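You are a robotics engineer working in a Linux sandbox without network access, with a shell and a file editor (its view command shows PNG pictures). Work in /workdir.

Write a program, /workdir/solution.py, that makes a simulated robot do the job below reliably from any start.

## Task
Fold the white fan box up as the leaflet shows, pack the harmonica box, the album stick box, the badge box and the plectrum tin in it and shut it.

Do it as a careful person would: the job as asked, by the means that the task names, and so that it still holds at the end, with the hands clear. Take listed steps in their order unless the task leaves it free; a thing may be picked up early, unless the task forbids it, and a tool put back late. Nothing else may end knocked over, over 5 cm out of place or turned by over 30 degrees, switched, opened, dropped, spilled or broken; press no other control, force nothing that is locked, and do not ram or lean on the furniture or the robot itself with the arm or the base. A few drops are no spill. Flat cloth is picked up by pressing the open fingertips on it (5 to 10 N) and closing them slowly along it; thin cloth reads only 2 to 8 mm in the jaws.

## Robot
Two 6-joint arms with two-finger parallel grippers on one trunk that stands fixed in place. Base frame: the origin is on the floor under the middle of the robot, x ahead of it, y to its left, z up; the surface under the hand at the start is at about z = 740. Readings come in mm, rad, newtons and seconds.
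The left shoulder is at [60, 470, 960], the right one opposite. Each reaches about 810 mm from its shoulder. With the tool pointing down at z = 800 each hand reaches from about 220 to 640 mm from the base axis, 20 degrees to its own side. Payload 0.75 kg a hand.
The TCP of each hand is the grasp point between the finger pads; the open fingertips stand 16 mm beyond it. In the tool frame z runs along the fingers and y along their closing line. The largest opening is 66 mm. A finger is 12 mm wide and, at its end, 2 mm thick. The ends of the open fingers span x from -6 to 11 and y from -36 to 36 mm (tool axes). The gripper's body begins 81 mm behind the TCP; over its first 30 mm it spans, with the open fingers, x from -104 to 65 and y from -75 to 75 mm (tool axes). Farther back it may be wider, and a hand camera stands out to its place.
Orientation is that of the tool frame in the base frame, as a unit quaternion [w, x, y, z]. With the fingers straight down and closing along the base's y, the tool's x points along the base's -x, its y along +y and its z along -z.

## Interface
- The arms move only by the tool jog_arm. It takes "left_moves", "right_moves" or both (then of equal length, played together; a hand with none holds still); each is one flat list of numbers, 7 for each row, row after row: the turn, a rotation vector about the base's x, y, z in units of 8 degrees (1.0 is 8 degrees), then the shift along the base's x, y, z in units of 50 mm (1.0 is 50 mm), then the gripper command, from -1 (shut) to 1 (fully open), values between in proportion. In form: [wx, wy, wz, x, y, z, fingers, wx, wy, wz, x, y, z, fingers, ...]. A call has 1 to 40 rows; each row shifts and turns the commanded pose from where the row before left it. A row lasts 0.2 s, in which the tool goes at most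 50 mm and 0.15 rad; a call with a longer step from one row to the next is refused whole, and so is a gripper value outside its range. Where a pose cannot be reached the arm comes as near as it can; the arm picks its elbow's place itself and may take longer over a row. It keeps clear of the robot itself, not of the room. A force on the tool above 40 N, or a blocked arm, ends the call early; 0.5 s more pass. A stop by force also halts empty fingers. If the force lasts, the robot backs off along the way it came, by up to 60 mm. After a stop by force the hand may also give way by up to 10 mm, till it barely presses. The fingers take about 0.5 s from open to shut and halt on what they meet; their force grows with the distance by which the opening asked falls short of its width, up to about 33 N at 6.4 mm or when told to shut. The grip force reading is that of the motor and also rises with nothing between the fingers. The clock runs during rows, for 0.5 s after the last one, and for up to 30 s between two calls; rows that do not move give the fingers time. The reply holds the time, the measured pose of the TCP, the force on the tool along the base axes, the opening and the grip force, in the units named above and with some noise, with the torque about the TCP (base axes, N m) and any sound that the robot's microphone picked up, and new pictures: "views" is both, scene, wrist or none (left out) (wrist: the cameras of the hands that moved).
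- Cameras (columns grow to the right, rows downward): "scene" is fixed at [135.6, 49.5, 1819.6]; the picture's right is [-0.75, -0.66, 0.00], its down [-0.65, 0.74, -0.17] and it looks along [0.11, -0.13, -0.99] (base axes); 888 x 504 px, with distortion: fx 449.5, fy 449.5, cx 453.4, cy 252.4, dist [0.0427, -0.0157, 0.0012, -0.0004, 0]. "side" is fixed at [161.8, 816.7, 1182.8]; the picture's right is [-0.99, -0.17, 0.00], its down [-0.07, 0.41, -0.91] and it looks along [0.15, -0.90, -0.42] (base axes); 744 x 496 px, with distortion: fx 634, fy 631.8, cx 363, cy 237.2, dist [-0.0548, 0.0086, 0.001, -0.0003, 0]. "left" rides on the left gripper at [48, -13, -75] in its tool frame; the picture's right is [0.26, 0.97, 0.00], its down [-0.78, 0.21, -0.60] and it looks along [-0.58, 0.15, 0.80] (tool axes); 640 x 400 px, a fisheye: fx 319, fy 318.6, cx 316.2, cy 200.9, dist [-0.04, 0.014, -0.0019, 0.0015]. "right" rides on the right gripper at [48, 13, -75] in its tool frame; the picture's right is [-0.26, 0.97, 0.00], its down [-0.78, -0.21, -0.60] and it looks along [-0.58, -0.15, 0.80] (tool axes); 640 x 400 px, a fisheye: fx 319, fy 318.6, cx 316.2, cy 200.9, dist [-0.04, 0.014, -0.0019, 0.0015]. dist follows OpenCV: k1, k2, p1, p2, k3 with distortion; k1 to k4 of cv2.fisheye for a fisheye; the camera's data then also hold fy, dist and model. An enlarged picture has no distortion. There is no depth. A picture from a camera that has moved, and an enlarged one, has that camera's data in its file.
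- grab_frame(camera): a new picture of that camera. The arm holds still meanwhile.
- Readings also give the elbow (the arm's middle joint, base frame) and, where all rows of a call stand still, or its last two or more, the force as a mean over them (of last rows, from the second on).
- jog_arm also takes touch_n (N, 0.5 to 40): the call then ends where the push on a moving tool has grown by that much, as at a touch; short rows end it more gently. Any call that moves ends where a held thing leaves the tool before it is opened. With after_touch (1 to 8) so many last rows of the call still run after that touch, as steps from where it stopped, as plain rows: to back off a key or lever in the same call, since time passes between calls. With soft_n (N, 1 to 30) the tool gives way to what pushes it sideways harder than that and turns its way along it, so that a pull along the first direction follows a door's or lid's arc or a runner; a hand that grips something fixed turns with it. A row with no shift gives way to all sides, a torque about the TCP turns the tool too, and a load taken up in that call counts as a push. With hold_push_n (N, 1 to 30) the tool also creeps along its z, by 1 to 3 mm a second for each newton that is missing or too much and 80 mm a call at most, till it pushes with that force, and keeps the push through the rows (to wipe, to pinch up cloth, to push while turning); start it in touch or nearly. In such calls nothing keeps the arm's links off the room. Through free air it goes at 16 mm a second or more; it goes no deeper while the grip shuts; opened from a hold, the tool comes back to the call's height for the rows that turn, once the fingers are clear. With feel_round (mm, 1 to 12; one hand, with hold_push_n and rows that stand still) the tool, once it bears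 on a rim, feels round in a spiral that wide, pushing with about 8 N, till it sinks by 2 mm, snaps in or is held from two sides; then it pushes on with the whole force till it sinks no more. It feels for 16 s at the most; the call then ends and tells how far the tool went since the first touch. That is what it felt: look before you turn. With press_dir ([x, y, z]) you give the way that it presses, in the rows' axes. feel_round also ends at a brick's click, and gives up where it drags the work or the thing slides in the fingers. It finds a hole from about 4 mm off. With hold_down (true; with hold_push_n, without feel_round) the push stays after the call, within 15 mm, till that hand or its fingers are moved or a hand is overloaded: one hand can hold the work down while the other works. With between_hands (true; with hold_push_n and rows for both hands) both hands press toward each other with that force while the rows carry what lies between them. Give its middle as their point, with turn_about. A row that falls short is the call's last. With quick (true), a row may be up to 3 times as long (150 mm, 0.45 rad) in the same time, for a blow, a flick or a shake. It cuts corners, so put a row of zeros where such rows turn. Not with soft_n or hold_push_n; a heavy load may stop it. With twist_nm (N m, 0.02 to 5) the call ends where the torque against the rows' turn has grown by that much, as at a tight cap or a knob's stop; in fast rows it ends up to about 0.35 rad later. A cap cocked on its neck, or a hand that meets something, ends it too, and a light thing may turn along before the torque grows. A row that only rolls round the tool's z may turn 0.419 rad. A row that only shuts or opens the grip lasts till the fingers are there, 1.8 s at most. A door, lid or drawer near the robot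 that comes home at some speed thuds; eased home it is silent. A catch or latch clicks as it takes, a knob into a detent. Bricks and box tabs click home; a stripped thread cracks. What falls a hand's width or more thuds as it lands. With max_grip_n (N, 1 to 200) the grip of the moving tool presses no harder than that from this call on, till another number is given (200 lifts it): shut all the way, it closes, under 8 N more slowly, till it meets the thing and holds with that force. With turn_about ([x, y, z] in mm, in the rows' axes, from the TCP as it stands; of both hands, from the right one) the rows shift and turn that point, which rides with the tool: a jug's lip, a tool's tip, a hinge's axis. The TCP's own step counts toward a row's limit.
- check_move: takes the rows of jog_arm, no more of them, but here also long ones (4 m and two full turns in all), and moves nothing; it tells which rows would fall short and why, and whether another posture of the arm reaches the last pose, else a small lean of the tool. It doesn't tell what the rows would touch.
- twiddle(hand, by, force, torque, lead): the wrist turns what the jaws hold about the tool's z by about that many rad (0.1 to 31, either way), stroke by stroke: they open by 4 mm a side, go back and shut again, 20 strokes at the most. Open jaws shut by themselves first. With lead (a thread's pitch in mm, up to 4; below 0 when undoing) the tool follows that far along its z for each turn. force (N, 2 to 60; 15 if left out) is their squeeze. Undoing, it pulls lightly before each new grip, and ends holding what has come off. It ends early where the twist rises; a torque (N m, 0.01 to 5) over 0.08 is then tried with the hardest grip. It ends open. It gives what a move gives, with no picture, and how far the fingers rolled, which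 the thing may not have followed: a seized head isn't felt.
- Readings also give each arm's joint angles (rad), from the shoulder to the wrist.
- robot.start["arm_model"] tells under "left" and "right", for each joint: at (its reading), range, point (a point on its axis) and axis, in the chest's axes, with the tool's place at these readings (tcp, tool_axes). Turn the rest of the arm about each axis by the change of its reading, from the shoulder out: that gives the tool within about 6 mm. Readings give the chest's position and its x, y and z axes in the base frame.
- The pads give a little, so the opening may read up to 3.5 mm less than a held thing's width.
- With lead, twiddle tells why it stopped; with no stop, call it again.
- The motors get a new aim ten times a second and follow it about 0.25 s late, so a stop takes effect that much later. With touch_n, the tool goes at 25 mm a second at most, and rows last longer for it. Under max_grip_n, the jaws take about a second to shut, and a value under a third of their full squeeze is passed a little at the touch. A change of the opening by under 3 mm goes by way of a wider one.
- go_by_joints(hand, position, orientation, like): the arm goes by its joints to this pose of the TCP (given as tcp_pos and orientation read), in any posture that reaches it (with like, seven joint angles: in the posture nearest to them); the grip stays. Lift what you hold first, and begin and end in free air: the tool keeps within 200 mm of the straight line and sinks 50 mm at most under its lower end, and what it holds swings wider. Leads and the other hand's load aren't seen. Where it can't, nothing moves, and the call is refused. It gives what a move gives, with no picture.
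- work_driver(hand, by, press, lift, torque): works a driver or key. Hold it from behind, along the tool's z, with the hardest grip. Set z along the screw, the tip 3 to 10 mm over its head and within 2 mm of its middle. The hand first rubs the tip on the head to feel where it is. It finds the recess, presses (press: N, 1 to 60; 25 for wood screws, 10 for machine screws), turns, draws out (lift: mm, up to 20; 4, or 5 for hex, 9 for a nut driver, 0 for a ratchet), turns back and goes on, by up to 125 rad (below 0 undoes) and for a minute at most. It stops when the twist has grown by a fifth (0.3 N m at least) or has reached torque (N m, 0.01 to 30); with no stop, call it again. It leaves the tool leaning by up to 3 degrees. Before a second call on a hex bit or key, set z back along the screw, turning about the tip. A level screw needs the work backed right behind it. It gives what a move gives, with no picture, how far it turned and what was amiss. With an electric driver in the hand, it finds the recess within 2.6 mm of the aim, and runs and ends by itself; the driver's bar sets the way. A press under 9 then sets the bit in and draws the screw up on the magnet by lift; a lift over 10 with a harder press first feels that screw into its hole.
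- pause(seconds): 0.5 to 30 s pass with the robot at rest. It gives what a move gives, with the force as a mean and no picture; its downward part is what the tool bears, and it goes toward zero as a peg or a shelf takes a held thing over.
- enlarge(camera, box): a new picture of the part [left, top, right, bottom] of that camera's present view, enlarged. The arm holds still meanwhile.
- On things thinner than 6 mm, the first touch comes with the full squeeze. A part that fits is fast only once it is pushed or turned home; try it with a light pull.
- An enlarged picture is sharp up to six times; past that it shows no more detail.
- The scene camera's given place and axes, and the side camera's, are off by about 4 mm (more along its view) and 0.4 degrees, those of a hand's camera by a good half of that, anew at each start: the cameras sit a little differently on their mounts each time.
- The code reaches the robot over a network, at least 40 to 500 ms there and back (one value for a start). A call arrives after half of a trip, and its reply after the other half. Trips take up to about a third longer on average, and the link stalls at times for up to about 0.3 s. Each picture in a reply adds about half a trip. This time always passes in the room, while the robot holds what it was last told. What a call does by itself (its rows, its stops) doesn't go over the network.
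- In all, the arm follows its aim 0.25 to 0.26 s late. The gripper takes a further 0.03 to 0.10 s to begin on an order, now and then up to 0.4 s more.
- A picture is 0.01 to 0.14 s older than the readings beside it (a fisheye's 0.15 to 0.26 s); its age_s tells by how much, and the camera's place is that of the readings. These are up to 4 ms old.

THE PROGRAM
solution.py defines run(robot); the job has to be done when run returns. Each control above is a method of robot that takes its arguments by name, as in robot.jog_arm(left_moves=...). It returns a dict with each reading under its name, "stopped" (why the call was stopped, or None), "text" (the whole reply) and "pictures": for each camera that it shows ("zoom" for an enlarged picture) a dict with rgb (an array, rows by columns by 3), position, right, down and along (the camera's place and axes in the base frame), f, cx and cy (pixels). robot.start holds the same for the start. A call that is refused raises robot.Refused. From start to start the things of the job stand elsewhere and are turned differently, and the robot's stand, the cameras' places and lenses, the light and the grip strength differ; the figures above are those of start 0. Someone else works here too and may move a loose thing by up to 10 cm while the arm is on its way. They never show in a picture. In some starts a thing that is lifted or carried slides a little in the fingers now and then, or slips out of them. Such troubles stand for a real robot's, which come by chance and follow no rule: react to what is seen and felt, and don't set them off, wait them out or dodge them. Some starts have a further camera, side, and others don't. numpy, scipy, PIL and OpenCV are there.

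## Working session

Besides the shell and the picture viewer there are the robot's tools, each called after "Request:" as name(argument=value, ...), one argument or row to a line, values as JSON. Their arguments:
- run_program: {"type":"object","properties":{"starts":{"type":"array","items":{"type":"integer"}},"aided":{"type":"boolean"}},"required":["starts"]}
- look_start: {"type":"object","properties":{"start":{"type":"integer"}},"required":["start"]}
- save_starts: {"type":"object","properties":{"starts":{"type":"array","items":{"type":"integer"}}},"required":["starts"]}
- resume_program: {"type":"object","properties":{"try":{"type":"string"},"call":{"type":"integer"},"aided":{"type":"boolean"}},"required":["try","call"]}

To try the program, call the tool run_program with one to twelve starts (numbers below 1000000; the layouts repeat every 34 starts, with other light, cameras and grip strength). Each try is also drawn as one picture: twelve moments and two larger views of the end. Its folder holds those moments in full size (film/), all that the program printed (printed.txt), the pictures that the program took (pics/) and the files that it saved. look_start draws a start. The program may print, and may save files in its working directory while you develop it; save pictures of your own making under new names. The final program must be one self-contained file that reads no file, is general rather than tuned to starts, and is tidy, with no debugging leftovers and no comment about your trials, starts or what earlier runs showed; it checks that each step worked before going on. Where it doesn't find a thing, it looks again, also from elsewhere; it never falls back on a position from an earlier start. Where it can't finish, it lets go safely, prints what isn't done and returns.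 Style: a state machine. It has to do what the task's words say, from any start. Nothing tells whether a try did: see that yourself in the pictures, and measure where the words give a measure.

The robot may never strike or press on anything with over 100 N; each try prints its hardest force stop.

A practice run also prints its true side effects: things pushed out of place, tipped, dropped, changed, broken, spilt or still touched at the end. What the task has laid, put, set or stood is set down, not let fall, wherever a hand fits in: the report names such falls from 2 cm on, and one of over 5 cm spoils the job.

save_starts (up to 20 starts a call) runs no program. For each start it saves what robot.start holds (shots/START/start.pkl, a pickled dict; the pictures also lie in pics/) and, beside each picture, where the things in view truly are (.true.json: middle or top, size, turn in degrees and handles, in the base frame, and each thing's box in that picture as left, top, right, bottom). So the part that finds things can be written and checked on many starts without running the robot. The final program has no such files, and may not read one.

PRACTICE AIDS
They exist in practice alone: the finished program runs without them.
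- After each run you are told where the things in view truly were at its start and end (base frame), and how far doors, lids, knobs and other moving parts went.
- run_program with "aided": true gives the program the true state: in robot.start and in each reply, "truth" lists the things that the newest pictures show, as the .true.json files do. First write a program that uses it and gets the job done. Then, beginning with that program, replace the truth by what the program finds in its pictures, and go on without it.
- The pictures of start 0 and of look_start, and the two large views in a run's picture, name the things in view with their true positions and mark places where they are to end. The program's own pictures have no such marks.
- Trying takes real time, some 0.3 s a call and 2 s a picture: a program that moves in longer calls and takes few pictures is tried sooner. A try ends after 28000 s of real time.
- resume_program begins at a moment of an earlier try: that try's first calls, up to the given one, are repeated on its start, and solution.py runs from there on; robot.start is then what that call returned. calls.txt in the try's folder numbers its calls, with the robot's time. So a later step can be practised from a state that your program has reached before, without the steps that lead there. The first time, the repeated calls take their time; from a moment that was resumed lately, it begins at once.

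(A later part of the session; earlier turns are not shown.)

```bash
cd /workdir; cat src/a.py; cat src/collect.py
```

```text
"""Fold the white fan box, pack the four things into it and shut it.

Lengths are in mm, forces in N, angles in degrees unless a name says otherwise.
The box frame has its origin under the middle of the box's floor, X pointing
away from the robot, Y toward the lid and Z up.
"""
from dataclasses import dataclass, field, replace

import cv2
import numpy as np
from scipy.optimize import least_squares
from scipy.spatial.transform import Rotation

X, Y, Z = np.eye(3)
ZERO = np.zeros(3)
HANDS = ("left", "right")
OTHER = {"left": "right", "right": "left"}
OPEN = 66.0                     # widest opening of the jaws
TIP = 16.0                      # fingertips beyond the TCP
JOINTS = [0, 1, 3, 4, 5, 6]     # the joints that move, among the seven that are read


class Fault(Exception):
    """A step did not have the effect that it should have."""


# ---------------------------------------------------------------- geometry

def vec(*values):
    return np.array(values, float)


def norm(v):
    return float(np.linalg.norm(v))


def unit(v):
    return np.asarray(v, float) / norm(v)


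def cos_sin(angle):
    return np.cos(np.radians(angle)), np.sin(np.radians(angle))


def rot(rotvec):
    angle = norm(rotvec)
    if angle < 1e-12:
        return np.eye(3)
    x, y, z = np.asarray(rotvec) / angle
    k = np.array([[0, -z, y], [z, 0, -x], [-y, x, 0]])
    return np.eye(3) + np.sin(angle) * k + (1 - np.cos(angle)) * k @ k


def turn(axis, angle):
    return rot(axis * np.radians(angle))


def rotvec(matrix):
    return Rotation.from_matrix(matrix).as_rotvec()


def tool(azimuth, tilt):
    """Tool axes with the fingers down, tilted toward an azimuth and closing across it."""
    return turn(Z, azimuth) @ turn(Y, -tilt) @ np.diag([-1.0, 1.0, -1.0])


@dataclass
class Pose:
    p: np.ndarray
    R: np.ndarray

    def __matmul__(self, other):
        return Pose(self.p + self.R @ other.p, self.R @ other.R)

    def __call__(self, points):
        return np.asarray(points, float) @ self.R.T + self.p

    def inverse(self):
        return Pose(-self.R.T @ self.p, self.R.T)

    def nudged(self, change):
        """Shifted (mm) and turned (degrees) in its own axes."""
        return self @ Pose(change[:3], rot(np.radians(change[3:6])))


# ---------------------------------------------------------------- the arms

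class Chain:
    """Kinematics of one arm, up to the point between its fingertips."""

    def __init__(self, model, chest):
        self.at = np.array(model["at"])[JOINTS]
        self.limits = np.array(model["range"])[JOINTS]
        self.axes = np.array([chest.R @ unit(model["axis"][i]) for i in JOINTS])
        self.points = chest(np.array(model["point"])[JOINTS])
        axes = Rotation.from_matrix(chest.R @ np.array(model["tool_axes"]).T).as_matrix()
        self.home = Pose(chest(model["tcp"]) + TIP * axes[:, 2], axes)

    def links(self, q):
        """Fingertip pose, and every joint's axis and place."""
        R, t = np.eye(3), np.zeros(3)
        axes, points = np.empty((6, 3)), np.empty((6, 3))
        for i in range(6):
            axes[i], points[i] = R @ self.axes[i], R @ self.points[i] + t
            r = rot(self.axes[i] * (q[i] - self.at[i]))
            t, R = t + R @ (self.points[i] - r @ self.points[i]), R @ r
        return Pose(t, R) @ self.home, axes, points

    def forward(self, q):
        return self.links(q)[0]

    def inverse(self, pose):
        """Elbow-up joint angles for a pose, and how far they fall short of it."""
        shoulder, elbow, wrist = self.points[[1, 2, 4]]
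        upper, fore = norm(elbow - shoulder), norm(wrist - elbow)

        def spread(w):
            r = min(norm(w), upper + fore - 0.1)
            rise = np.arccos(np.clip((upper**2 + r**2 - fore**2) / (2 * upper * r), -1, 1))
            bend = np.arccos(np.clip((r**2 - upper**2 - fore**2) / (2 * upper * fore), -1, 1))
            return vec(np.arctan2(w[1], w[0]) * self.axes[0, 2], np.arccos(w[2] / norm(w)) - rise, bend)

        change = pose.R @ self.home.R.T
        w = pose.p + change @ (wrist - self.home.p) - shoulder
        zero = self.at[:3] - spread(wrist - shoulder)
        q = np.zeros(6)
        for _ in range(60):
            q[:3] = zero + spread(w)
            if q[1] < self.limits[1, 1] - 0.01:
                break
            w[:2] *= 0.997
        arm = np.eye(3)
        for i in range(3):
            arm = arm @ rot(self.axes[i] * (q[i] - self.at[i]))
        basis = np.array([self.axes[3], self.axes[4], np.cross(self.axes[3], self.axes[4])]).T
        m = basis.T @ arm.T @ change @ rot(self.axes[4] * self.at[4]) @ basis
        q[3:] = (np.arctan2(m[1, 0], -m[2, 0]) + self.at[3], np.arccos(np.clip(m[0, 0], -1, 1)),
                 np.arctan2(m[0, 1], m[0, 2]) + self.at[5])
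        q[3:] = (q[3:] + np.pi) % (2 * np.pi) - np.pi
        q = np.clip(q, self.limits[:, 0], self.limits[:, 1])
        got = self.forward(q)
        return q, norm(got.p - pose.p) + 200 * norm(rotvec(got.R @ pose.R.T))


@dataclass
class Aim:
    """A waypoint of the fingertips. What is left out stays as it was."""
    p: np.ndarray = None
    R: np.ndarray = None
    opening: float = None
    force: np.ndarray = None    # to be exerted there
    speed: float = None         # mm a row
    firm: np.ndarray = None     # keeps the joints' friction loaded along this direction
    swing: bool = False         # go by the joints rather than in a straight line


class Arm:
    """One soft arm: its calibration, and the commands that bring it where it should be."""
    STIFFNESS = vec(90, 320, 220, 80, 100, 15)                      # N m / rad
    PLAY = vec(5, 5.2, 8.5, 2.5, 2.8, 7.5) / 1000                   # rad lost to friction
    PLAY_BY_LOAD = vec(0, 0.85, 0, 0, 0, 0) / 1000
    SAG = vec(-0.7, 3.5, 7, 1, 0.7, -2) / 1000
    SAG_BY_LOAD = vec(0, 2, 0, 6, 9, 0) / 1000
    TURN = 0.115                                                    # rad a row

    def __init__(self, chain):
        self.chain = chain
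        self.offset = np.zeros(6)       # true less read joint angles, rad
        self.mount = np.zeros(6)        # the hand camera's place less its nominal one
        self.trim = np.zeros(6)
        self.lead = np.zeros(6)
        self.read = self.q = self.loaded = self.command = chain.at
        self.aim = Aim(chain.home.p, chain.home.R, OPEN, ZERO)
        self.force, self.opening = ZERO, OPEN

    def take(self, reply, hand):
        w, x, y, z = reply[hand + "_orientation"]
        R = Rotation.from_quat([x, y, z, w]).as_matrix()
        self.reported = Pose(np.array(reply[hand + "_tcp_pos"]) + TIP * R[:, 2], R)
        q, short = self.chain.inverse(self.reported)
        self.read = q if short < 1.5 else np.array(reply[hand + "_joint angles"])[JOINTS]
        self.force = np.array(reply[hand + "_wrist_force"])
        self.opening = reply[hand + "_gripper_width"]

    @property
    def pose(self):
        return self.chain.forward(self.read + self.offset)

    @property
    def error(self):
        return self.pose.p - self.aim.p

    def drive(self, q, aim):
        """Set the joint command that gives q and the aim's force, despite sag and friction."""
        tip, axes, points = self.chain.links(q)
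        jacobian = np.cross(axes, tip.p - points)
        masses = [(0.8, (points[1] + points[2]) / 2, 1), (0.9, (points[2] + points[4]) / 2, 3),
                  (0.9, 0.6 * points[4] + 0.4 * tip.p - 8 * tip.R[:, 0], 5)]
        weight = sum(-0.0098 * kg * (np.cross(axes, at - points)[:, 2]) * (np.arange(6) <= last)
                     for kg, at, last in masses)
        loaded = q + jacobian @ aim.force / 1000 / self.STIFFNESS
        if aim.firm is None:
            self.lead = np.clip(self.lead + (loaded - self.loaded) / 0.001, -1, 1)
        else:
            self.lead = np.clip(np.sign(jacobian @ aim.firm) + (q - self.q) / 0.002, -1, 1)
        self.q, self.loaded, self.aim = q, loaded, aim
        self.command = (loaded - self.offset - self.trim - self.SAG - self.SAG_BY_LOAD * weight
                        + self.lead * (self.PLAY + self.PLAY_BY_LOAD * abs(weight)))

    def plan(self, way):
        """One (joint angles, aim) for each row along the waypoints."""
        rows, q, last = [], self.q, self.aim
        for aim in way:
            aim = replace(aim, **{k: getattr(last, k) for k in ("p", "R", "opening", "force")
                                  if getattr(aim, k) is None})
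            speed, twist = aim.speed or 33, rotvec(aim.R @ last.R.T)
            if aim.swing:
                end = self.chain.inverse(aim)[0]
                poses = [self.chain.forward(q + (end - q) * t) for t in np.linspace(0, 1, 9)]
                count = max(abs(end - q).max() / 0.2, *(
                    8 * max(norm(a.p - b.p) / speed, norm(rotvec(a.R @ b.R.T)) / self.TURN)
                    for a, b in zip(poses, poses[1:])))
            else:
                count = max(norm(aim.p - last.p) / speed, norm(twist) / self.TURN)
            count = int(np.ceil(max(count, norm(aim.force - last.force) / 8, 1) - 1e-6))
            for t in np.arange(1, count + 1) / count:
                if aim.swing:
                    joints = q + (end - q) * t
                    pose = self.chain.forward(joints)
                else:
                    pose = Pose(last.p + (aim.p - last.p) * t, rot(twist * t) @ last.R)
                    joints = self.chain.inverse(pose)[0]
                rows.append((joints, Aim(pose.p, pose.R, last.opening + (aim.opening - last.opening) * t,
                                         last.force + (aim.force - last.force) * t, firm=aim.firm)))
            q, last = rows[-1]
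        return rows

    def row(self, q, aim):
        before = self.chain.forward(self.command)
        self.drive(q, aim)
        after = self.chain.forward(self.command)
        shift = after.p - before.p - TIP * (after.R - before.R)[:, 2]
        return [*(rotvec(after.R @ before.R.T) / np.radians(8)), *(shift / 50),
                np.clip(2 * aim.opening / OPEN - 1, -1, 1)]

    def give_way(self):
        """Take the place where the arm stands for its aim, as the robot does after a stop."""
        self.lead = np.zeros(6)
        self.q = self.loaded = self.read + self.offset
        self.drive(self.q, Aim(self.pose.p, self.pose.R, self.aim.opening, ZERO))


class Rig:
    """The robot: both arms, the cameras and the microphone."""

    def __init__(self, robot):
        self.robot = robot
        chest = Pose(np.array(robot.start["chest position"], float),
                     Rotation.from_matrix(np.array(robot.start["chest axes"]).T).as_matrix())
        self.arms = {h: Arm(Chain(robot.start["arm_model"][h], chest)) for h in HANDS}
        self.scene = robot.start["pictures"]["scene"]
        self.scene_fix = Pose(ZERO, np.eye(3))
        self.clicks = 0
        self.take(robot.start)
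        for arm in self.arms.values():
            arm.give_way()

    def take(self, reply):
        for hand, arm in self.arms.items():
            if hand + "_tcp_pos" in reply:
                arm.take(reply, hand)
        self.clicks += sum(line.count("click") for line in reply["text"].splitlines() if "heard" in line)
        return reply

    def call(self, name, **arguments):
        try:
            return self.take(getattr(self.robot, name)(**arguments))
        except self.robot.Refused as refusal:
            raise Fault(f"{name} was refused: {refusal}") from None

    def anchor(self, hand, pose):
        """Go to a pose in free air by an absolute command, from which the rows then count."""
        arm = self.arms[hand]
        arm.trim = np.zeros(6)
        arm.drive(arm.chain.inverse(pose)[0], Aim(pose.p, pose.R, arm.aim.opening, ZERO))
        sent = arm.chain.forward(arm.command)
        x, y, z, w = Rotation.from_matrix(sent.R).as_quat().tolist()
        self.call("go_by_joints", hand=hand, position=(sent.p - TIP * sent.R[:, 2]).tolist(),
                  orientation=[w, x, y, z], like=np.insert(arm.command, 2, 0).tolist())

    def move(self, rest=0, settle=False, **ways):
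        """Lead one or both hands along waypoints; with settle, learn from where they end in free air."""
        plans = {h: self.arms[h].plan(way) for h, way in ways.items()}
        count = max(map(len, plans.values())) + rest
        for first in range(0, count, 40):
            arguments = {}
            for hand, plan in plans.items():
                rows = np.array([self.arms[hand].row(*plan[min(i, len(plan) - 1)])
                                 for i in range(first, min(first + 40, count))])
                arguments[hand + "_moves"] = rows.ravel().tolist()
                if max(map(norm, rows[:, :3])) > 1.07 or max(map(norm, rows[:, 3:6])) > 0.995:
                    arguments["quick"] = True
            reply = self.call("jog_arm", **arguments)
            if reply["stopped"] or "out of reach" in reply["text"]:
                for arm in self.arms.values():
                    arm.give_way()
                raise Fault(reply["stopped"] or "a hand fell short of its aim")
        if settle:
            for hand in plans:
                arm = self.arms[hand]
                if norm(arm.chain.forward(arm.q).p - arm.pose.p) > 15:
                    raise Fault(f"the {hand} hand is not where it was sent")
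                arm.trim = arm.trim + 0.7 * (arm.read + arm.offset - arm.q)

    def go(self, hand, *way, **options):
        self.move(**{hand: way}, **options)

    def hand_view(self, hand):
        picture = self.call("grab_frame", camera=hand)["pictures"][hand]
        arm = self.arms[hand]
        seat = arm.reported.inverse() @ camera_pose(picture)
        return View(picture, arm.pose @ seat.nudged(arm.mount), hand, arm.read, seat)

    def scene_view(self, around=None):
        """The whole scene picture, or the part of it around some points, enlarged."""
        if around is None:
            picture = self.call("grab_frame", camera="scene")["pictures"]["scene"]
        else:
            whole = View(self.scene, self.scene_fix @ camera_pose(self.scene))
            uv = whole.project(around)
            box = np.clip([uv.min(0), uv.max(0)], 0, whole.size).astype(int)
            if (box[1] - box[0]).min() < 16:
                return self.scene_view()
            picture = self.call("enlarge", camera="scene", box=box.ravel().tolist())["pictures"]["zoom"]
        return View(picture, self.scene_fix @ camera_pose(picture))

import pickle
def camera_pose(picture):
    axes = np.array([picture["right"], picture["down"], picture["along"]]).T
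    return Pose(np.array(picture["position"], float), Rotation.from_matrix(axes).as_matrix())
@dataclass
class View:
    picture: dict
    pose: Pose
    hand: str = None
    joints: np.ndarray = None
    seat: Pose = None
    @property
    def size(self): return self.picture['rgb'].shape[1::-1]
    def project(self,P):
        p=self.pose.inverse()(P); c=self.picture; return p[:,:2]/p[:,2:]*c['f']+[c['cx'],c['cy']]
SITE=vec(402,-100,749)
VIEWS={'right':[((-20,-90,130),tool(0,0)),((-50,-130,100),turn(X,20)@tool(-20,10)),((30,-130,110),tool(60,0)),((60,-60,90),tool(90,22)),((-80,-70,100),tool(115,15)),((-20,-130,110),tool(90,-15)),((0,-60,140),tool(150,5))],
 'left':[((-10,170,140),tool(0,0)),((-20,90,100),turn(X,-30)@tool(0,5)),((0,60,110),tool(-45,25)),((30,70,90),tool(-90,30)),((-80,150,100),tool(-115,15)),((20,220,110),tool(-90,-10)),((0,190,140),tool(-150,5))]}
def run(robot):
    rig=Rig(robot); out={'start':robot.start,'views':[],'truth':{}}
    rest={h:Pose(vec(80,s*230,960),tool(-85*s,0)) for h,s in(('left',1),('right',-1))}
    for h in HANDS: rig.anchor(h,rest[h])
    r=robot.grab_frame(camera='scene'); out['scene']=r['pictures']['scene']; T=out['truth']={t['name']:t for t in r['truth']}
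    c=vec(*T['white fan box']['centre'])
    out['zoom']=rig.scene_view(c+[(x,y,0) for x in(-170,170) for y in(-210,330)]).picture
    for h in HANDS:
        for p,R in VIEWS[h]:
            rig.go(h,Aim(SITE+p,R,OPEN,swing=True,speed=40),rest=2); v=rig.hand_view(h); print(h,rig.arms[h].error,np.round(rig.arms[h].q,2))
            out['views'].append((h,v.picture,v.joints,v.seat.p,v.seat.R,'blank'))
        for n in(('harmonica box','plectrum tin') if h=='left' else('album stick box','badge box')):
            t=T[n]; c=vec(*t['centre'][:2],749+80); best=min(((lambda q,e:10*e+abs(q[3])+.5*abs(q[5]))(*rig.arms[h].chain.inverse(Pose(c,tool(t['yaw']+u,0)))),u) for u in(0,180))[1]
            rig.go(h,Aim(rig.arms[h].aim.p*[1,1,0]+Z*900),Aim(c+Z*50,tool(t['yaw']+best,0),swing=True,speed=40),Aim(c),rest=2); v=rig.hand_view(h)
            out['views'].append((h,v.picture,v.joints,v.seat.p,v.seat.R,n))
        rig.go(h,Aim(rig.arms[h].aim.p*[1,1,0]+Z*960),Aim(rest[h].p,rest[h].R,swing=True,speed=40))
    pickle.dump(out,open('data.pkl','wb'))
```

```bash
cd /workdir; cat dev/model.py; cat dev/f1.py dev/f2.py; cat tools/cal2.py; cat tools/sheet.py tools/pr.sh tools/mk.py tools/rect.py
```

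```text
def project(c,P):
    p=(np.asarray(P,float)-c['position'])@np.array([c['right'],c['down'],c['along']]).T
    d=c.get('dist')
    if d is not None and c.get('model')=='fisheye':
        r=np.hypot(p[...,0],p[...,1]); th=np.arctan2(r,p[...,2]); t2=th*th
        s=th*(1+t2*(d[0]+t2*(d[1]+t2*(d[2]+t2*d[3]))))/np.maximum(r,1e-9); x=p[...,0]*s; y=p[...,1]*s
    else:
        z=np.maximum(p[...,2],1e-3); x=p[...,0]/z; y=p[...,1]/z
        if d is not None:
            r2=np.minimum(x*x+y*y,2); k=1+r2*(d[0]+r2*(d[1]+r2*d[4]))
            x,y=x*k+2*d[2]*x*y+d[3]*(r2+2*x*x), y*k+d[2]*(r2+2*y*y)+2*d[3]*x*y
    return np.stack([x*c['f']+c['cx'],y*c.get('fy',c['f'])+c['cy']],-1)
HALF=[(67.3,297.7),(79,256.5),(85,255.5),(85,248),(127,232),(127,175.3),(117.7,157.3),(109.7,145.2),(101,135.7),(92.2,130.3),(85,128.6),(85,123.5),(88.7,122.6),(88.7,72),(92.3,69),(92.3,126),(127.5,126),(137.6,105.4),(137.4,69.3),(139.4,68.3),(139.4,-68.2),(137.4,-68.8),(137.4,-108.4),(127.4,-128),(92.2,-128),(92.2,-68.7),(90,-76),(90,-122.6),(85.5,-123),(82.6,-178.2),(67,-178.2),(63.8,-181.3),(33.5,-181.3),(31,-178.2)]
OUT=HALF+[(-x,y) for x,y in HALF[::-1]]
SLOTS=[[(30.2,-62.8),(30.2,-68),(67.2,-68),(67.2,-62.8)],[(-67.2,-62.8),(-67.2,-68),(-30.2,-68),(-30.2,-62.8)]]
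def flat_edges(step=4):
    P=[];N=[]
    for poly in [OUT]+SLOTS:
        for a,b in zip(poly,poly[1:]+poly[:1]):
            a,b=np.array(a),np.array(b); L=np.linalg.norm(b-a)
            if L<4: continue
            t=(b-a)/L; n=max(1,int(L/step))
            for i in range(n): P.append([*(a+(b-a)*(i+.5)/n),3]); N.append([-t[1],t[0],0])
    return np.array(P),np.array(N)
def moved(c,w,t,about):
    R=rv(w); d=dict(c); d['position']=about+R@(c['position']-about)+t
    for k in('right','down','along'): d[k]=R@c[k]
    return d
X,Y,Z=np.eye(3); NO=np.zeros(3)
def cs(a): a=np.radians(a); return np.cos(a),np.sin(a)
class Job:
    def __init__(s,b):
        s.b=b; s.see()
    def see(s,tag=None,cam='scene'):
        if tag: s.b.grab(cam); s.b.state(tag)
        t=s.b.truth['white fan box']; s.c=A(*t['centre'][:2],749); s.R=rv(Z*np.radians(t['yaw']))
    def P(s,*p): return s.c+s.R@A(*p)
    def w(s,p,R,o,by=None,F=NO,v=None,firm=None):
        p=np.asarray(p,float)
        if by is not None: p=p+R[:,1]*np.sign(R[:,1]@by)*o/2
        return W(s.c+s.R@p,s.R@R,o/33-1,s.R@F,v,None if firm is None else s.R@firm)
    def loc(s,h,by=None):
        p,R=s.b.pose(h)
        if by is not None: p=p-R[:,1]*np.sign(R[:,1]@s.R@by)*s.b.last[h+'_gripper_width']/2
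        return s.R.T@(p-s.c)
    def show(s,h,tag,by=None): print(f'[{s.b.n}]',tag,h[0],s.loc(h,by),'err',s.b.tip(h)-s.b.a[h].p,'F',s.b.F(h),'w',s.b.last[h+'_gripper_width'],'t',s.b.last['time_s'])
    def up(s,h,z=100):
        p=s.b.a[h].p; return W(A(p[0],p[1],max(p[2],749+z)),F=NO)
    def hold(s,h,p,R,N=20,z=90,o=50):
        p=np.asarray(p,float)+Z*(3+5.5*abs(R[2,0]))
        s.b.go(h,s.up(h,z),s.w(p+Z*z,R,o),s.w(p+Z*8,R,o,v=25),learn=.7)
        s.b.go(h,s.w(p,R,o,v=5),s.w(p,R,o,F=-N*Z)); s.show(h,'hold')
    def slide(s,h,d,N=22):
        p=s.b.a[h].p; d=s.R@np.asarray(d,float); F=5*unit(d)-12*Z
        s.b.go(h,W(p,F=F),W(p+d+2*unit(d),F=F,v=8),W(p+d,F=-N*Z)); s.see('slid')
    def poker(s,d,R,lean=14,yaw=8):
        z=R[:,2]/abs(R[2,2]); z=unit(z-d*(z@d)+d*np.tan(np.radians(lean))); u=-z+d*(z@d); u[2]=0
        y=rv(Z*np.radians(yaw)*np.sign(np.cross(u,d)[2]))@d*np.sign(R[:,1]@d); x=unit(np.cross(rv(np.cross(y,Z)*np.sign(y@d)*np.radians(lean))@y,z))
        return np.array([x,np.cross(z,x),z]).T
    def touch(s,h,edge,d,R,N):
        b=s.b; x=R[:,0]*np.sign(R[2,0]); e=np.asarray(edge,float)+5.5*x
        b.go(h,s.w(e-d*7+Z*5,R,66,d,v=25),learn=.7)
        b.go(h,s.w(e-d*7,R,66,d,v=5),s.w(e-d*7,R,66,d,-8*Z),s.w(e-d*7,R,66,d,4*d-8*Z),s.w(e+d,R,66,d,4*d-8*Z,4),s.w(e+d,R,66,d,d*N-8*Z,firm=d)); s.show(h,'edge',d)
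        return s.loc(h,d)
    def arc(s,p0,d,R,L,angles,N,V,v=8):
        way=[s.w(p0,R,66,d,d*N-Z,firm=d)]
        for a in angles:
            c,n=cs(a); way.append(s.w(p0+L*(d*(1-c)+Z*n),R,66,d,N*(d*c-Z*n)+V*(.43*a+6.8)/12*(d*n+Z*c),v,firm=d))
        return way
    def lift(s,h,edge,d,R,L,V=2.3,top=45,z=90,N=12):
        b=s.b; R=s.poker(d,R); e=np.asarray(edge,float); o='left' if h=='right' else 'right'
        b.move(**{h:[s.up(h,z),s.w(e-d*7+Z*z,R,66,d),s.w(e-d*7+Z*25,R,66,d)],o:[W(F=-32*Z-4*d)]})
        for k in range(4):
            p0=s.touch(h,e,d,R,10); b.go(h,*s.arc(p0,d,R,L,[np.degrees(7/L)],10,V),s.w(p0+Z*4.5,R,66,d,5*d,v=3),s.w(p0+Z*4.5-d*5,R,66,d,v=3),views='scene'); b.state('primed')
            p0=s.touch(h,e,d,R,10); b.go(h,*s.arc(p0,d,R,L,np.linspace(0,top,6)[1:],9,V),views='scene'); s.show(h,'lifted',d); b.state()
            if (b.tip(h)-b.a[h].p)@d<7: break
            b.go(h,s.w(e-d*7+Z*40,R,66,d))
        return R,p0
    def over(s,h,hinge,d,R,L,end=135,r=38,V=2.3):
        b=s.b; H=np.asarray(hinge,float); way=[]; z0=5*abs(R[2,0])
        for a in np.arange(60,end+1,15):
            c,n=cs(a)
            p=H-d*(L*c+1.5*n)+Z*min(L*n-4,r) if a<90 else H-d*(r*c+1.5*n)+Z*(1.5+r*n-4.5*c*(a>90)*(a-90)/90+z0)
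            way.append(s.w(p,R,66,d,V*2*(d*n+Z*c),v=14))
            if a in(90,135,180): b.go(h,*way,views='scene'); way=[]; s.show(h,f'over {a}',d); b.state()
    def side(s,sx):
        d=-sx*X; R,p0=s.lift('right',(sx*139.4,-42,0),d,tool(90,17),51)
        s.over('right',(sx*89,-40,0),d,R,51)
        s.b.go('right',s.w((sx*55,-40,25),R,66,d),s.w((sx*80,-40,50),R,66,d),s.w((sx*85,-40,80),R,66,d),v=20); s.see('free')
    def ear(s,h,sx,sy,end=135,r=42,o=36):
        d=-sx*X
        def at(a,dz=None):
            c,n=cs(a); R=rv(np.cross(d,Z)*np.radians(np.interp(a,[20,130],[4,-8])))@tool(-sy*90,28)
            return s.w(A(sx*(94-r*n),sy*(68.5+r*c),(np.interp(a,[20,135],[25,17]) if dz is None else 17+dz))+6*R[:,0],R,o,d)
        s.b.go(h,s.up(h,75),at(-38,63),{**at(-38),'v':22})
        s.step(h,'ear 135',*[at(a) for a in np.arange(-15,136,15)],v=14,by=d)
        if end>135: s.step(h,f'ear {end}',*[at(a) for a in np.arange(150,end+1,15)],v=10,by=d)
        s.step(h,'ear free',*[at(a,0) for a in np.arange(end-20,end-115,-22)],at(end-115,5),at(end-115,58),v=16,by=d)
    def jaws(s,T,L,R0,x=0,F=NO,v=None):
        """fingertips T (toward -Y) and L given as (Y,z)"""
        d=np.subtract(L,T); R=rv(X*np.arctan2(d[1],d[0]))@R0
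        return s.w(A(x,*(np.add(T,L)/2)),R,min(66,np.linalg.norm(d)),F=F,v=v)
    def step(s,h,tag,*way,by=None,cam='scene',**kw):
        s.b.go(h,*way,views=cam,**kw); s.show(h,tag,by); s.b.state(tag)
    def pinch(s,sx,h='right'):
        R=tool(90,28); at=lambda B,T,y,z=22,v=None: s.w(A(sx*(B+T)/2,y,z)+3*R[:,0],R,T-B,v=v)
        s.b.go(h,s.up(h,85),at(60,126,-125,85),at(60,126,-125,v=22))
        s.step(h,'ear in',at(60,126,-70,v=14),at(62,120,-45,v=14),at(76,108,-35,v=4))
        s.step(h,'pinched',at(87,95,-32,v=2),at(87,95,-32))
        s.step(h,'let go',at(76,108,-35,v=2),at(62,120,-45,v=5),at(60,126,-92,v=12),at(60,126,-95,85))
    def front(s):
        h='right'; b=s.b; d=Y; R=s.poker(d,tool(0,10)); e=A(0,-178.2,0)
        b.move(right=[s.up(h,90),s.w(e-d*7+Z*90,R,66,d),s.w(e-d*7+Z*25,R,66,d)],left=[W(F=-30*Z-3*d)])
        p0=s.touch(h,e,d,R,10); s.step(h,'primed',*s.arc(p0,d,R,56,[8],10,1.5),s.w(p0+Z*5,R,66,d,5*d,v=3),s.w(p0+Z*5-d*5,R,66,d,v=3),by=d)
        p0=s.touch(h,e,d,R,10); s.step(h,'end up',*s.arc(p0,d,R,56,[10,20,30],9,1.5),by=d)
        x=p0[0]; at=lambda y,z,f=3,l=14,u=0,v=8: s.w((x,y,z),s.poker(d,tool(0,10),l),66,d,f*d+u*Z,v)
        s.step(h,'bend',at(-167,44,4,11,1),at(-158,54,5,6),at(-142,63,4,2,-1),at(-120,67,4,0,-1),at(-98,62,4,0,-1),by=d)
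        s.step(h,'corner',at(-120,63,0,2,v=14),at(-150,52,0,10,v=14),at(-175,36,0,20,v=14),at(-165,20,0,24,v=14),at(-145,5,0,24,v=14),at(-138,1,0,24,-3),at(-114,1,5,24,-2,5),by=d)
        s.step(h,'front',*[at(-71-42*c-1.5*n,1+42*n,2.5*n,24-a/9,2.5*c) for a in(20,45,70,88) for c,n in[cs(a)]],by=d)
        s.step(h,'free',at(-100,30,0),at(-135,25,0),at(-165,35,0,v=30),at(-185,46,0,v=30),by=d)
    def erect(s,sx,h='right'):
        d=-sx*X; R=s.poker(d,tool(90,17),6,0); at=lambda x,z,v=None,f=0: s.w((sx*x,-28,z),R,66,d,f*d,v)
        s.step(h,'erect',s.up(h,110),at(128,110),at(128,36),at(110,36),at(90,38,8,2),by=d)
        s.step(h,'let go',at(106,36,4),at(120,40),at(120,110),by=d)
    def roll(s):
        h='right'; b=s.b; R0=tool(0,6); J=lambda T,L,**k: s.jaws(T,L,R0,**k)
        b.go(h,J((-185,56),(-140,120)),J((-190,80),(-159,110)),J((-181,40),(-150,70)),learn=.7)
        for T,L,f in(((-121,44),(-90,74),0),((-95,44),(-65,74),0),((-80,38),(-48,70),1),((-75,32),(-40,63),2),((-75,28),(-37,53),2),((-75,26),(-40,40),4),((-74,24),(-48,28),4),((-73,22),(-57,23),3),((-71,22),(-63,22),3)):
            s.step(h,f'roll {T} {L}',J(T,L,v=8,F=-f*Z),by=Y)
            if L[1] in(70,53,28) or L[0]==-63: b.zoom('side',s.P(0,-60,40),90)
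        s.step(h,'open',J((-80,24),(-52,24)),J((-80,70),(-52,70)),by=Y); b.zoom('side',s.P(0,-60,40),90)
    def clamp(s,sx,h='left',y=25,lean=15,keep=False):
        R=rv(-Y*sx*np.radians(lean))@tool(-90,35); d=sx*X; at=lambda x,z,o,v=None: s.w(A(sx*x,y,z),R,o,d,v=v)
        s.b.go(h,s.up(h,85),at(74,85,62),at(78,30,62,22),at(84,11,56,8),learn=.7)
        s.step(h,'clamp',*[at(86,11,o) for o in np.linspace(52,15,8)],rest=2,by=d)
        if not keep: s.unclamp(sx,h,y,lean)
    def unclamp(s,sx,h='left',y=25,lean=15):
        R=rv(-Y*sx*np.radians(lean))@tool(-90,35); d=sx*X; at=lambda x,z,o,v=None: s.w(A(sx*x,y,z),R,o,d,v=v)
        s.step(h,'unclamp',*[at(x,11,o) for x,o in zip(np.linspace(84,78,6),np.linspace(22,60,6))],at(74,85,62,25),by=d)
class Job2(Job):
    def grip_front(s,h='right'):
        R=rv(X*np.radians(-1.5))@tool(0,6)
        s.b.go(h,s.up(h,80),s.w((0,-67.5,80),R,40),s.w((0,-67.5,22),R,40,v=20),learn=.7)
        s.step(h,'grip front',*[s.w((0,-67.5,20),R,o) for o in(30,20,12,6,3)],s.w((0,-67.5,20),R,3,F=-6*Z),rest=2)
    def free_front(s,h='right'):
        R=tool(0,6); s.step(h,'free front',s.w((0,-67.5,20),R,3),*[s.w((0,-67.5,20),R,o) for o in(10,20,40)],s.w((0,-67.5,90),R,40))
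    def tuck(s,sx,h='left'):
        R=rv(-Y*sx*np.radians(14 if sx>0 else 3))@tool(-90,32); d=sx*X; at=lambda x,y,z=16,v=None,f=0: s.w((sx*x,y,z),R,44,d,f*d,v)
        s.b.go(h,s.up(h,85),at(58,135,85),at(58,135,v=22),learn=.7)
        s.step(h,'tuck',at(58,70,v=14),at(60,46,v=12),at(72,35,v=6),at(86,32,v=4,f=4),rest=1,by=d)
        s.step(h,'tucked',at(72,35,v=4),at(60,46,v=6),at(56,62,v=6),at(56,100,v=14),at(56,110,85),by=d)
    def handle(s,h='left'):
        def at(a,o,dz=0,v=14):
            T=rv(X*np.radians(a)); return s.w(A(-84.5,72,1.5)+T@A(0,118+a/25,16)+Z*dz,T@tool(-90,40),o,v=v)
        s.b.go(h,s.up(h,90),at(0,40,70,30),at(0,40,v=20),learn=.7)
        s.step(h,'wing grip',at(0,20),at(0,8),at(0,0),rest=2)
        s.step(h,'wing up',*[at(a,0) for a in(10,20,30,40,52)]); s.b.zoom('side',s.P(0,120,60),200)
        s.step(h,'wing down',*[at(a,0) for a in(40,30,18)],at(18,10),at(18,40),at(18,40,80,25))
    def flap(s,h='left'):
        b=s.b; d=-Y
        def pt(y,z,lean,v=16): return s.w(A(0,y,z),rv(-X*np.radians(lean))@tool(0,0),66,d,v=v)
        def at(a,r,lean): c,n=cs(a); return pt(72+r*c+2*n,r*n-2*c,lean)
        def fl(a,f,o,v=16):
            c,n=cs(a); R=rv(X*np.radians(f-90))@tool(0,0); return s.w(A(0,72+185*c,1.5+185*n)-14*R[:,2],R,o,v=v)
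        b.go(h,pt(310,130,35,30),pt(308,25,35,25),learn=.7)
        s.step(h,'under',pt(306,6,35,8),pt(272,6,35,10),at(12,199,35),by=d)
        s.step(h,'lid 60',*[at(a,199,35) for a in(24,36,48,60)],by=d)
        s.step(h,'lid 92',at(70,199,35),at(80,199,37),at(92,199,40),by=d); b.zoom('side',s.P(0,100,100),200)
        s.step(h,'flap grip',at(80,199,37),at(68,199,35),at(54,199,34),fl(56,57,40),fl(56,57,20),fl(56,57,0),rest=3)
        s.step(h,'flap fold',*[fl(a,np.interp(a,[8,56],[110,57]),0) for a in(45,35,25,16,8)]); b.zoom('side',s.P(0,150,50),200)
        s.step(h,'flap free',fl(10,100,0),fl(13,92,0),fl(14,85,20),fl(15,80,66),s.w((0,270,150),tool(0,0),66))
    def shut(s):
        b=s.b; h='left'; R0=tool(0,0); Rr=tool(90,45)
        def at(y,z,lean=45,o=0,v=16,F=NO):
            R=rv(-X*np.radians(lean))@R0; return s.w((0,y,z),R,o,Y,F,v)
        def arc(a,r,**k): c,n=cs(a); return at(72+r*c+3*n,r*n-3*c,**k)
        def lid(e,lean,r=56,o=64,**k): c,n=cs(e); return at(72-r*c+3*n,52.5+r*n+3*c,lean,o,**k)
        tip=lambda y,z,v=8: s.w(A(0,y,z)+5.5*Rr[:,0],Rr,50,v=v)
        def fl(e,a,r=27,v=10): c,n=cs(e); C,N=cs(a); return tip(72-133*c+r*C+1.5*N,52.5+133*n+r*N-1.5*C,v)
        b.move(left=[at(320,150,v=30),at(305,30,v=25)],right=[s.up('right',90),tip(-100,80,25),tip(-85,46,15)],learn=.7)
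        b.move(left=[at(300,8,v=8),at(255,8,v=10),arc(14,172)],right=[tip(-73.5,46,4)],views='scene'); b.state('under')
        s.step(h,'lid up',*[arc(a,r) for a,r in((30,172),(45,172),(60,170),(75,165),(88,160))],by=Y); b.zoom('side',s.P(0,30,80),160)
        s.step(h,'lid 55',lid(85,46,100,0),lid(75,46,85,20),lid(65,46,72,40),lid(55,46,62,60),by=Y); b.zoom('side',s.P(0,30,80),160)
        s.step(h,'lid 35',lid(45,45,v=6),lid(35,40,v=6),by=Y); b.zoom('side',s.P(0,30,80),160)
        b.go('right',tip(-100,60,15),tip(-110,130,20))
        s.step(h,'lid 27',lid(27,36,v=4),by=Y)
        s.step('right','flap',fl(27,165),fl(27,195),fl(27,220),fl(27,240),fl(27,258)); b.zoom('side',s.P(0,0,60),140)
        for e,l,y,z in((20,31,-56,72),(12,26,-58,62)):
            b.move(left=[lid(e,l,v=3)],right=[tip(y,z)],views='scene'); b.state(f'lid {e}'); s.show(h,'',Y); s.show('right','')
        b.go('right',tip(-90,75),views='scene'); b.state('right off'); b.zoom('side',s.P(0,0,60),140)
        s.step(h,'down',lid(6,22,v=3,o=61),lid(0,20,v=3,o=59),lid(0,20,o=59,F=-8*Z),by=Y)
        s.step(h,'off',lid(0,20,o=59),at(22,62,20,66,v=4),at(24,100,20,66,v=10),at(100,160,20,66),by=Y); b.zoom('side',s.P(0,0,60),140)
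    def wing(s,sx,h='left'):
        b=s.b; d=-sx*X; R,p0=s.lift(h,(sx*127,205,0),d,tool(-90,17),42.5,V=2.6,top=45)
        H=A(sx*84.5,203,0); way=[]
        for a in np.arange(60,181,15):
            c,n=cs(a); R=s.poker(d,tool(-90,np.interp(a,[60,120],[17,32])),14); r=30; z0=5*abs(R[2,0])
            p=H-d*(42.5*c+1.5*n)+Z*min(42.5*n-4,r) if a<90 else H-d*(r*c+1.5*n)+Z*(1.5+r*n-4.5*c*(a-90)/90+z0)
            way.append(s.w(p,R,66,d,5*(d*n+Z*c),v=12))
            if a in(90,135,180): s.step(h,f'wing {a}',*way,by=d); way=[]
        at=lambda x,z,v: s.w((sx*x,203,z),R,66,d,v=v)
        s.step(h,'wing free',at(56,20,5),at(66,32,6),at(80,36,6),at(98,36,8),at(100,80,20),by=d)
exec(open('/tmp/cal.py').read().split("if __name__")[0])
import re
np.set_printoptions(precision=2)
S=pickle.load(open('/workdir/shots/0/start.pkl','rb'))
J=[eval(l) for l in open('/workdir/runs/004_start0/printed.txt') if re.match(r'\[[\d\.\-, ]+\]$',l)]
files={'right':sorted(glob.glob('/workdir/runs/004_start0/pics/*_right.png')),'left':sorted(glob.glob('/workdir/runs/004_start0/pics/*_left.png'))}
Q={'right':[S['right_joint angles']]+J[:9],'left':[S['left_joint angles']]+J[9:]}
def fk(h,q):
    m=S['arm_model'][h]; R=np.eye(3); t=A(0,0,960); ax=[];pt=[]
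    for i in (0,1,3,4,5,6):
        a=unit(m['axis'][i]); p=np.array(m['point'][i]); ax.append(R@a); pt.append(R@p+t)
        r=rv(a*(q[i]-m['at'][i])); t=t+R@(p-r@p); R=R@r
    return R@np.array(m['tcp'])+t,R@np.array(m['tool_axes']).T,np.array(ax),np.array(pt)
for h in Q:
    D=[]
    for f,q in zip(files[h],Q[h]):
        c=load(f); x,n,e=fit(c,A(412,-129,749)); p,R,ax,pt=fk(h,q); D.append((x,c,R,ax,pt,p))
    for flex in(0,1):
      def res(v,show=False):
        out=[]
        for x,c,R,ax,pt,p in D:
            masses=[(.8,(pt[1]+pt[2])/2,1),(.9,(pt[2]+pt[4])/2,3),(.9,(pt[4]*.55+p*.45)+R[:,0]*-8,5)]
            tau=np.array([sum(ax[i]@np.cross((m[1]-pt[i])/1000,A(0,0,-9.8*m[0])) for m in masses if m[2]>=i) for i in range(6)])
            dq=np.radians(v[:6]+flex*tau*v[12:18])
            w=dq@ax+R@np.radians(v[6:9]); t=dq@np.cross(ax,c['position']-pt)+R@v[9:12]
            out+=[*(np.degrees(w-x[:3])/.3),*(t-x[3:])/1.]
            if show: print('   ',np.degrees(w-x[:3]),t-x[3:])
        return np.r_[out,v[:6]/2,v[6:9]/.25,v[9:12]/2,v[12:]/1]
      r=least_squares(res,np.zeros(18),loss='soft_l1'); print(h,'dq',r.x[:6],'mount',r.x[6:12],'flex',r.x[12:],r.cost); res(r.x,flex)
import sys,cv2,numpy as np
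def sheet(files,out,cols=2,w=888,label=True):
    ims=[]
    for f in files:
        im=cv2.imread(f); 
        im=cv2.resize(im,(w,int(im.shape[0]*w/im.shape[1])),interpolation=cv2.INTER_AREA if w<im.shape[1] else cv2.INTER_CUBIC)
        if label: cv2.putText(im,f.split('/')[-1][:-4],(5,18),0,0.6,(0,255,255),2)
        ims.append(im)
    h=max(i.shape[0] for i in ims)
    ims=[np.vstack([i,np.zeros((h-i.shape[0],w,3),np.uint8)]) for i in ims]
    while len(ims)%cols: ims.append(np.zeros((h,w,3),np.uint8))
    cv2.imwrite(out,np.vstack([np.hstack(ims[i:i+cols]) for i in range(0,len(ims),cols)]))
if __name__=='__main__':
    sheet(sys.argv[4:],sys.argv[1],int(sys.argv[2]),int(sys.argv[3]))
#!/bin/bash
# usage: pr.sh run [width] : print log without settled hinges and build a sheet of the zooms
d=$(ls -d /workdir/runs/$1_start* | head -1)
sed -E "s/'(wt|iw|fw|lfe|rfe|ls|rs)': (88|89|90),? ?//g" $d/printed.txt | cut -c1-200
python3 /workdir/tools/sheet.py /tmp/s.png 3 ${2:-660} $d/pics/*zoom.png
import sys,pickle,glob
# mk.py "files" [run n]
src=''.join(open('/workdir/dev/'+f+'.py').read() for f in sys.argv[1].split(','))
mem=None
if len(sys.argv)>2:
    L=pickle.load(open(glob.glob('/workdir/runs/'+sys.argv[2]+'*/log.pkl')[0],'rb')); mem=[l for l in L if l['n']==int(sys.argv[3])][-1]['mem']
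open('/workdir/solution.py','w').write(src+'\nMEM='+repr(mem)+'\n')
import json,cv2,numpy as np
def load(p):
    c=json.load(open(p[:-4]+'.json')); c={k:(np.array(v,float) if isinstance(v,list) else v) for k,v in c.items()}
    c['rgb']=cv2.imread(p)[:,:,::-1].copy(); return c
def proj(c,P):
    P=np.asarray(P,float); R=np.array([c['right'],c['down'],c['along']]); p=(P-c['position'])@R.T
    x=p[...,0]/p[...,2]; y=p[...,1]/p[...,2]
    d=c.get('dist')
    if d is not None and c.get('model')=='fisheye':
        r=np.hypot(p[...,0],p[...,1]); th=np.arctan2(r,p[...,2]); t2=th*th
        s=th*(1+t2*(d[0]+t2*(d[1]+t2*(d[2]+t2*d[3]))))/np.maximum(r,1e-9); x=p[...,0]*s; y=p[...,1]*s
    elif d is not None:
        r2=x*x+y*y; k=1+r2*(d[0]+r2*(d[1]+r2*d[4]))
        x,y=x*k+2*d[2]*x*y+d[3]*(r2+2*x*x), y*k+d[2]*(r2+2*y*y)+2*d[3]*x*y
    return np.stack([x*c['f']+c['cx'],y*c.get('fy',c['f'])+c['cy']],-1)
def ortho(c,x0,x1,y0,y1,z,s):
    # image: right = -y, down = -x
    ys=np.arange(y1,y0,-1/s); xs=np.arange(x1,x0,-1/s)
    Y,X=np.meshgrid(ys,xs); uv=proj(c,np.stack([X,Y,X*0+z],-1)).astype(np.float32)
    return cv2.remap(c['rgb'],uv[...,0],uv[...,1],cv2.INTER_CUBIC)
```

```bash
cd /workdir; for f in e20 e21 e22 e26 e27; do echo "# $f"; cat dev/$f.py; done; ls runs | tail -12; ls shots | head -50
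```

```text
# e20
def run(robot):
    b=Bot(robot,DQ0,MEM); b.grab('scene'); j=s=Job(b)
    h='right'; R0=tool(0,6); J=lambda T,L,**k: s.jaws(T,L,R0,**k)
    b.go(h,J((-185,56),(-140,120)),J((-190,80),(-159,110)),J((-181,40),(-150,70)),learn=.7)
    s.step(h,'half',J((-121,44),(-90,74),v=10),J((-95,44),(-65,74),v=10),J((-78,36),(-44,72),v=8),by=Y)
    b.go('left',W(F=NO))
    s.clamp(1); b.zoom('side',s.P(0,-40,40),130)
    s.clamp(-1,keep=True); b.zoom('side',s.P(0,-40,40),130)
    for T,L,f in(((-75,32),(-32,66),1),((-74,30),(-26,54),2),((-74,26),(-29,38),3),((-74,24),(-39,26),3),((-74,20),(-50,19),3),((-73,18),(-58,17),3),((-72,17),(-63,17),3)):
        s.step(h,f'roll {T} {L}',J(T,L,v=8,F=-f*Z),by=Y)
        if L[1] in(54,26) or L[0]==-63: b.zoom('side',s.P(0,-60,40),110)
    s.step(h,'open',J((-80,24),(-52,24)),J((-80,70),(-52,70)),by=Y); s.unclamp(-1); b.zoom('side',s.P(0,-60,40),110); b.zoom('scene',j.P(0,-30,40),130)
    b.save()
# e21
def run(robot):
    b=Bot(robot,DQ0,MEM); b.grab('scene'); j=s=Job(b)
    h='right'; R0=tool(0,6); J=lambda T,L,**k: s.jaws(T,L,R0,**k)
    for o,f in((7,3),(4,3),(4,10),(4,18)):
        s.step(h,f'pinch {o} {f}',s.w((0,-67.5,20),R0,o,F=-f*Z),rest=3,by=Y); b.zoom('side',s.P(0,-60,30),90)
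    s.step(h,'open',J((-80,24),(-52,24)),J((-80,70),(-52,70)),by=Y); s.unclamp(-1); b.zoom('side',s.P(0,-60,40),110); b.zoom('scene',j.P(0,-30,40),130)
    b.save()
# e22
def run(robot):
    b=Bot(robot,DQ0,MEM); b.grab('scene'); j=s=Job(b)
    h='right'; R0=tool(90,0)
    b.move(left=[s.w((-60,150,150),tool(-90,20),66)],right=[s.w((0,-66,80),R0,66)],learn=.7)
    b.go(h,s.w((0,-66,62),R0,66),learn=.7)
    for f in(5,12,20,30):
        s.step(h,f'press {f}',s.w((0,-66,53),R0,66,F=-f*Z,v=4),rest=3)
    b.zoom('side',s.P(0,-60,30),90)
    s.step(h,'up',s.w((0,-66,80),R0,66)); b.zoom('side',s.P(0,-60,30),90)
    b.save()
# e26
PLAN=[('harmonica box','left',32,(0,44),0,25),('album stick box','right',30,(0,-17),90,0),('badge box','right',44,(-49,-10),0,0),('plectrum tin','left',49,(49,-17),-40,32)]
def pack(s,name,h,wd,at,az,tilt):
    b=s.b; a=b.a[h]; t=b.truth[name]; c=A(*t['centre'][:2],749); print(t)
    k={'plectrum tin':30,'badge box':90}.get(name,180); best=None
    z=6+5.5*np.sin(np.radians(tilt))
    for u in np.arange(0,360,k)+t['yaw']:
        R=tool(u,tilt); q,e=a.kin.ik(c+Z*z,R,a.q); cost=10*e+abs(q[3])+.5*abs(q[5])+3*max(0,.6-q[4])
        if name=='plectrum tin': cost+=3*R[1,2]
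        if best is None or cost<best[0]: best=(cost,R,u,q)
    _,R,u,q=best; print('az',u,q)
    off=lambda R: A(*R[:2,2],0)*7/abs(R[2,2])
    p=c+Z*z+off(R); g=lambda o: min(1,o/33-1)
    b.go(h,s.up(h,130),FREE(W(p+Z*124,R,g(wd+24),v=40)),W(p+Z*30,v=25),learn=.7,rest=1)
    b.go(h,W(p,v=10),W(g=g(wd+10)),W(g=g(wd+3)),W(g=g(wd-3)),W(g=g(wd-8)),rest=2); s.show(h,'gripped'); F0=b.F(h)
    R1=tool(az,tilt); P=A(*at,z+3+2)+off(R1)
    b.go(h,W(p+Z*124,v=25),FREE({**s.w(P+Z*125,R1,wd-8),'v':40}),s.w(P+Z*60,R1,wd-8,v=20),learn=.7,rest=2,views='wrist'); s.show(h,'above')
    b.go(h,s.w(P+Z*20,R1,wd-8,v=15),s.w(P,R1,wd-8,v=6),rest=1); s.show(h,'down')
    b.go(h,s.w(P,R1,wd),s.w(P,R1,wd+7),s.w(P,R1,wd+7),s.w(P+Z*25,R1,wd+7,v=8),s.w(P+Z*130,R1,wd+7,v=25),FREE(s.w((-30,220,150) if h=='left' else (-30,-200,150),tool(-40 if h=='left' else 30,10),66,v=40)),views='scene'); s.see(); b.state()
    t=b.truth[name]; print('   at',s.R.T@(t['centre']-s.c),t['yaw'])
def shut(s):
    b=s.b; h='left'; R0=tool(0,0); Rr=tool(90,45)
    def at(y,z,lean=45,o=0,v=16,F=NO):
        R=rv(-X*np.radians(lean))@R0; return s.w((0,y,z),R,o,Y,F,v)
    def arc(a,r,**k): c,n=cs(a); return at(72+r*c+3*n,r*n-3*c,**k)
    def lid(e,lean,r=56,o=64,**k): c,n=cs(e); return at(72-r*c+3*n,52.5+r*n+3*c,lean,o,**k)
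    tip=lambda y,z,v=8: s.w(A(0,y,z)+5.5*Rr[:,0],Rr,50,v=v)
    def fl(e,a,r=27,v=10): c,n=cs(e); C,N=cs(a); return tip(72-133*c+r*C+1.5*N,52.5+133*n+r*N-1.5*C,v)
    b.move(left=[FREE(at(320,150,v=30)),at(305,30,v=25)],right=[s.up('right',90),FREE(tip(-110,100,25)),tip(-85,48,15)],learn=.7)
    b.move(left=[at(300,8,v=8),at(255,8,v=10),arc(14,172)],right=[tip(-73.5,48,4)],views='scene'); b.state('under')
    s.step(h,'lid 60',*[arc(a,r) for a,r in((30,172),(45,172),(60,170))],by=Y); b.zoom('side',s.P(0,30,80),160)
    s.step(h,'lid up',*[arc(a,r) for a,r in((70,155),(80,125),(88,105))],by=Y); b.zoom('side',s.P(0,30,80),160)
    s.step(h,'lid 75',lid(82,46,50,0,v=8),lid(75,46,50,0,v=8),by=Y)
    s.step(h,'lid 55',lid(65,46,54,30,v=8),lid(55,46,58,58,v=8),by=Y); b.zoom('side',s.P(0,30,80),160)
    s.step(h,'lid 27',lid(45,45,v=6),lid(35,40,v=6),lid(27,36,v=4),by=Y); b.zoom('side',s.P(0,30,80),160)
    b.go('right',tip(-85,48,4),tip(-120,60,15),tip(-125,130,20))
    s.step('right','flap',fl(27,170),fl(27,195),fl(27,220),fl(27,240),fl(27,258)); b.zoom('side',s.P(0,0,60),140)
    for e,l,y,z in((20,31,-56,72),(12,26,-58,62)):
        b.move(left=[lid(e,l,v=3)],right=[tip(y,z)],views='scene'); b.state(f'lid {e}'); s.show(h,'',Y); s.show('right','')
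    b.go('right',tip(-90,75),views='scene'); b.state('right off'); b.zoom('side',s.P(0,0,60),140)
    s.step(h,'down',lid(6,22,v=3,o=61),lid(0,20,v=3,o=59),lid(0,20,o=59,F=-8*Z),by=Y); b.zoom('side',s.P(0,0,60),140)
    s.step(h,'off',lid(0,20,o=59),at(22,62,20,66,v=4),at(24,100,20,66,v=10),at(100,160,20,66),by=Y); b.zoom('side',s.P(0,0,60),140)
def run(robot):
    b=Bot(robot,DQ0,MEM); b.grab('scene'); s=Job2(b)
    b.go('right',FREE(s.w((-30,-200,150),tool(30,10),66,v=40)))
    for x in PLAN: pack(s,*x)
    b.zoom('scene',s.P(0,30,30),130); b.save()
    shut(s)
    b.save()
# e27
def run(robot):
    b=Bot(robot,DQ0,MEM); b.grab('scene'); s=Job2(b)
    h='left'; R0=tool(0,0); Rr=tool(90,45)
    def at(y,z,lean=45,o=0,v=16,F=NO):
        R=rv(-X*np.radians(lean))@R0; return s.w((0,y,z),R,o,Y,F,v)
    def lid(e,lean,r=56,o=64,N=3,**k): c,n=cs(e); return at(72-r*c+3*n,52.5+r*n+3*c,lean,o,F=-N*Z-2*Y,**k)
    tip=lambda y,z,v=8,F=NO: s.w(A(0,y,z)+5.5*Rr[:,0],Rr,50,v=v,F=F)
    def fl(e,a,f=0,r=27,v=10): c,n=cs(e); C,N=cs(a); return tip(74-133*c+r*C+1.5*N,52.5+133*n+r*N-1.5*C,v,f*A(0,-N,C))
    b.move(left=[lid(27,36,v=4)],right=[tip(-85,48,4),tip(-120,60,15),tip(-125,130,20)])
    s.step('right','flap',fl(27,170),fl(27,195),fl(27,220,2),fl(27,240,4),fl(27,260,5)); b.zoom('side',s.P(0,0,60),140)
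    for e,l,y,z in((20,31,-53,74),(12,26,-54,68)):
        b.move(left=[lid(e,l,v=3)],right=[tip(y,z,F=6*Y)],views='scene'); b.state(f'lid {e}'); s.show(h,'',Y); s.show('right','')
    b.go('right',tip(-66,70,4),tip(-90,80),views='scene'); b.state('right off'); b.zoom('side',s.P(0,0,60),140)
    s.step(h,'down',lid(6,22,v=3,o=61),lid(0,20,v=3,o=59),lid(0,20,o=59,N=8),by=Y); b.zoom('side',s.P(0,0,60),140)
    s.step(h,'off',lid(0,20,o=59),at(22,62,20,66,v=4),at(24,100,20,66,v=10),at(100,160,20,66),by=Y); b.zoom('side',s.P(0,0,60),140)
    R=tool(90,10)
    s.step('right','press',tip(-90,110),s.w((0,-45,100),R,66),s.w((0,-45,54),R,66,v=6),s.w((0,-45,54),R,66,F=-10*Z),rest=2); b.zoom('side',s.P(0,0,60),140)
    s.step('right','free',s.w((0,-45,54),R,66),s.w((0,-45,70),R,66,v=4),s.w((0,-145,150),R,66),rest=10); b.zoom('side',s.P(0,0,60),140); b.zoom('scene',s.P(0,0,50),130)
    b.save()
048_start0
049_start0
050_start0
051_start0
052_start0
053_start0
054_start0
054_start15
054_start22
054_start28
054_start5
054_start8
0
1
10
11
12
13
14
15
16
17
18
19
2
20
21
22
23
24
25
26
27
28
29
3
30
31
32
33
4
5
6
7
8
9
```

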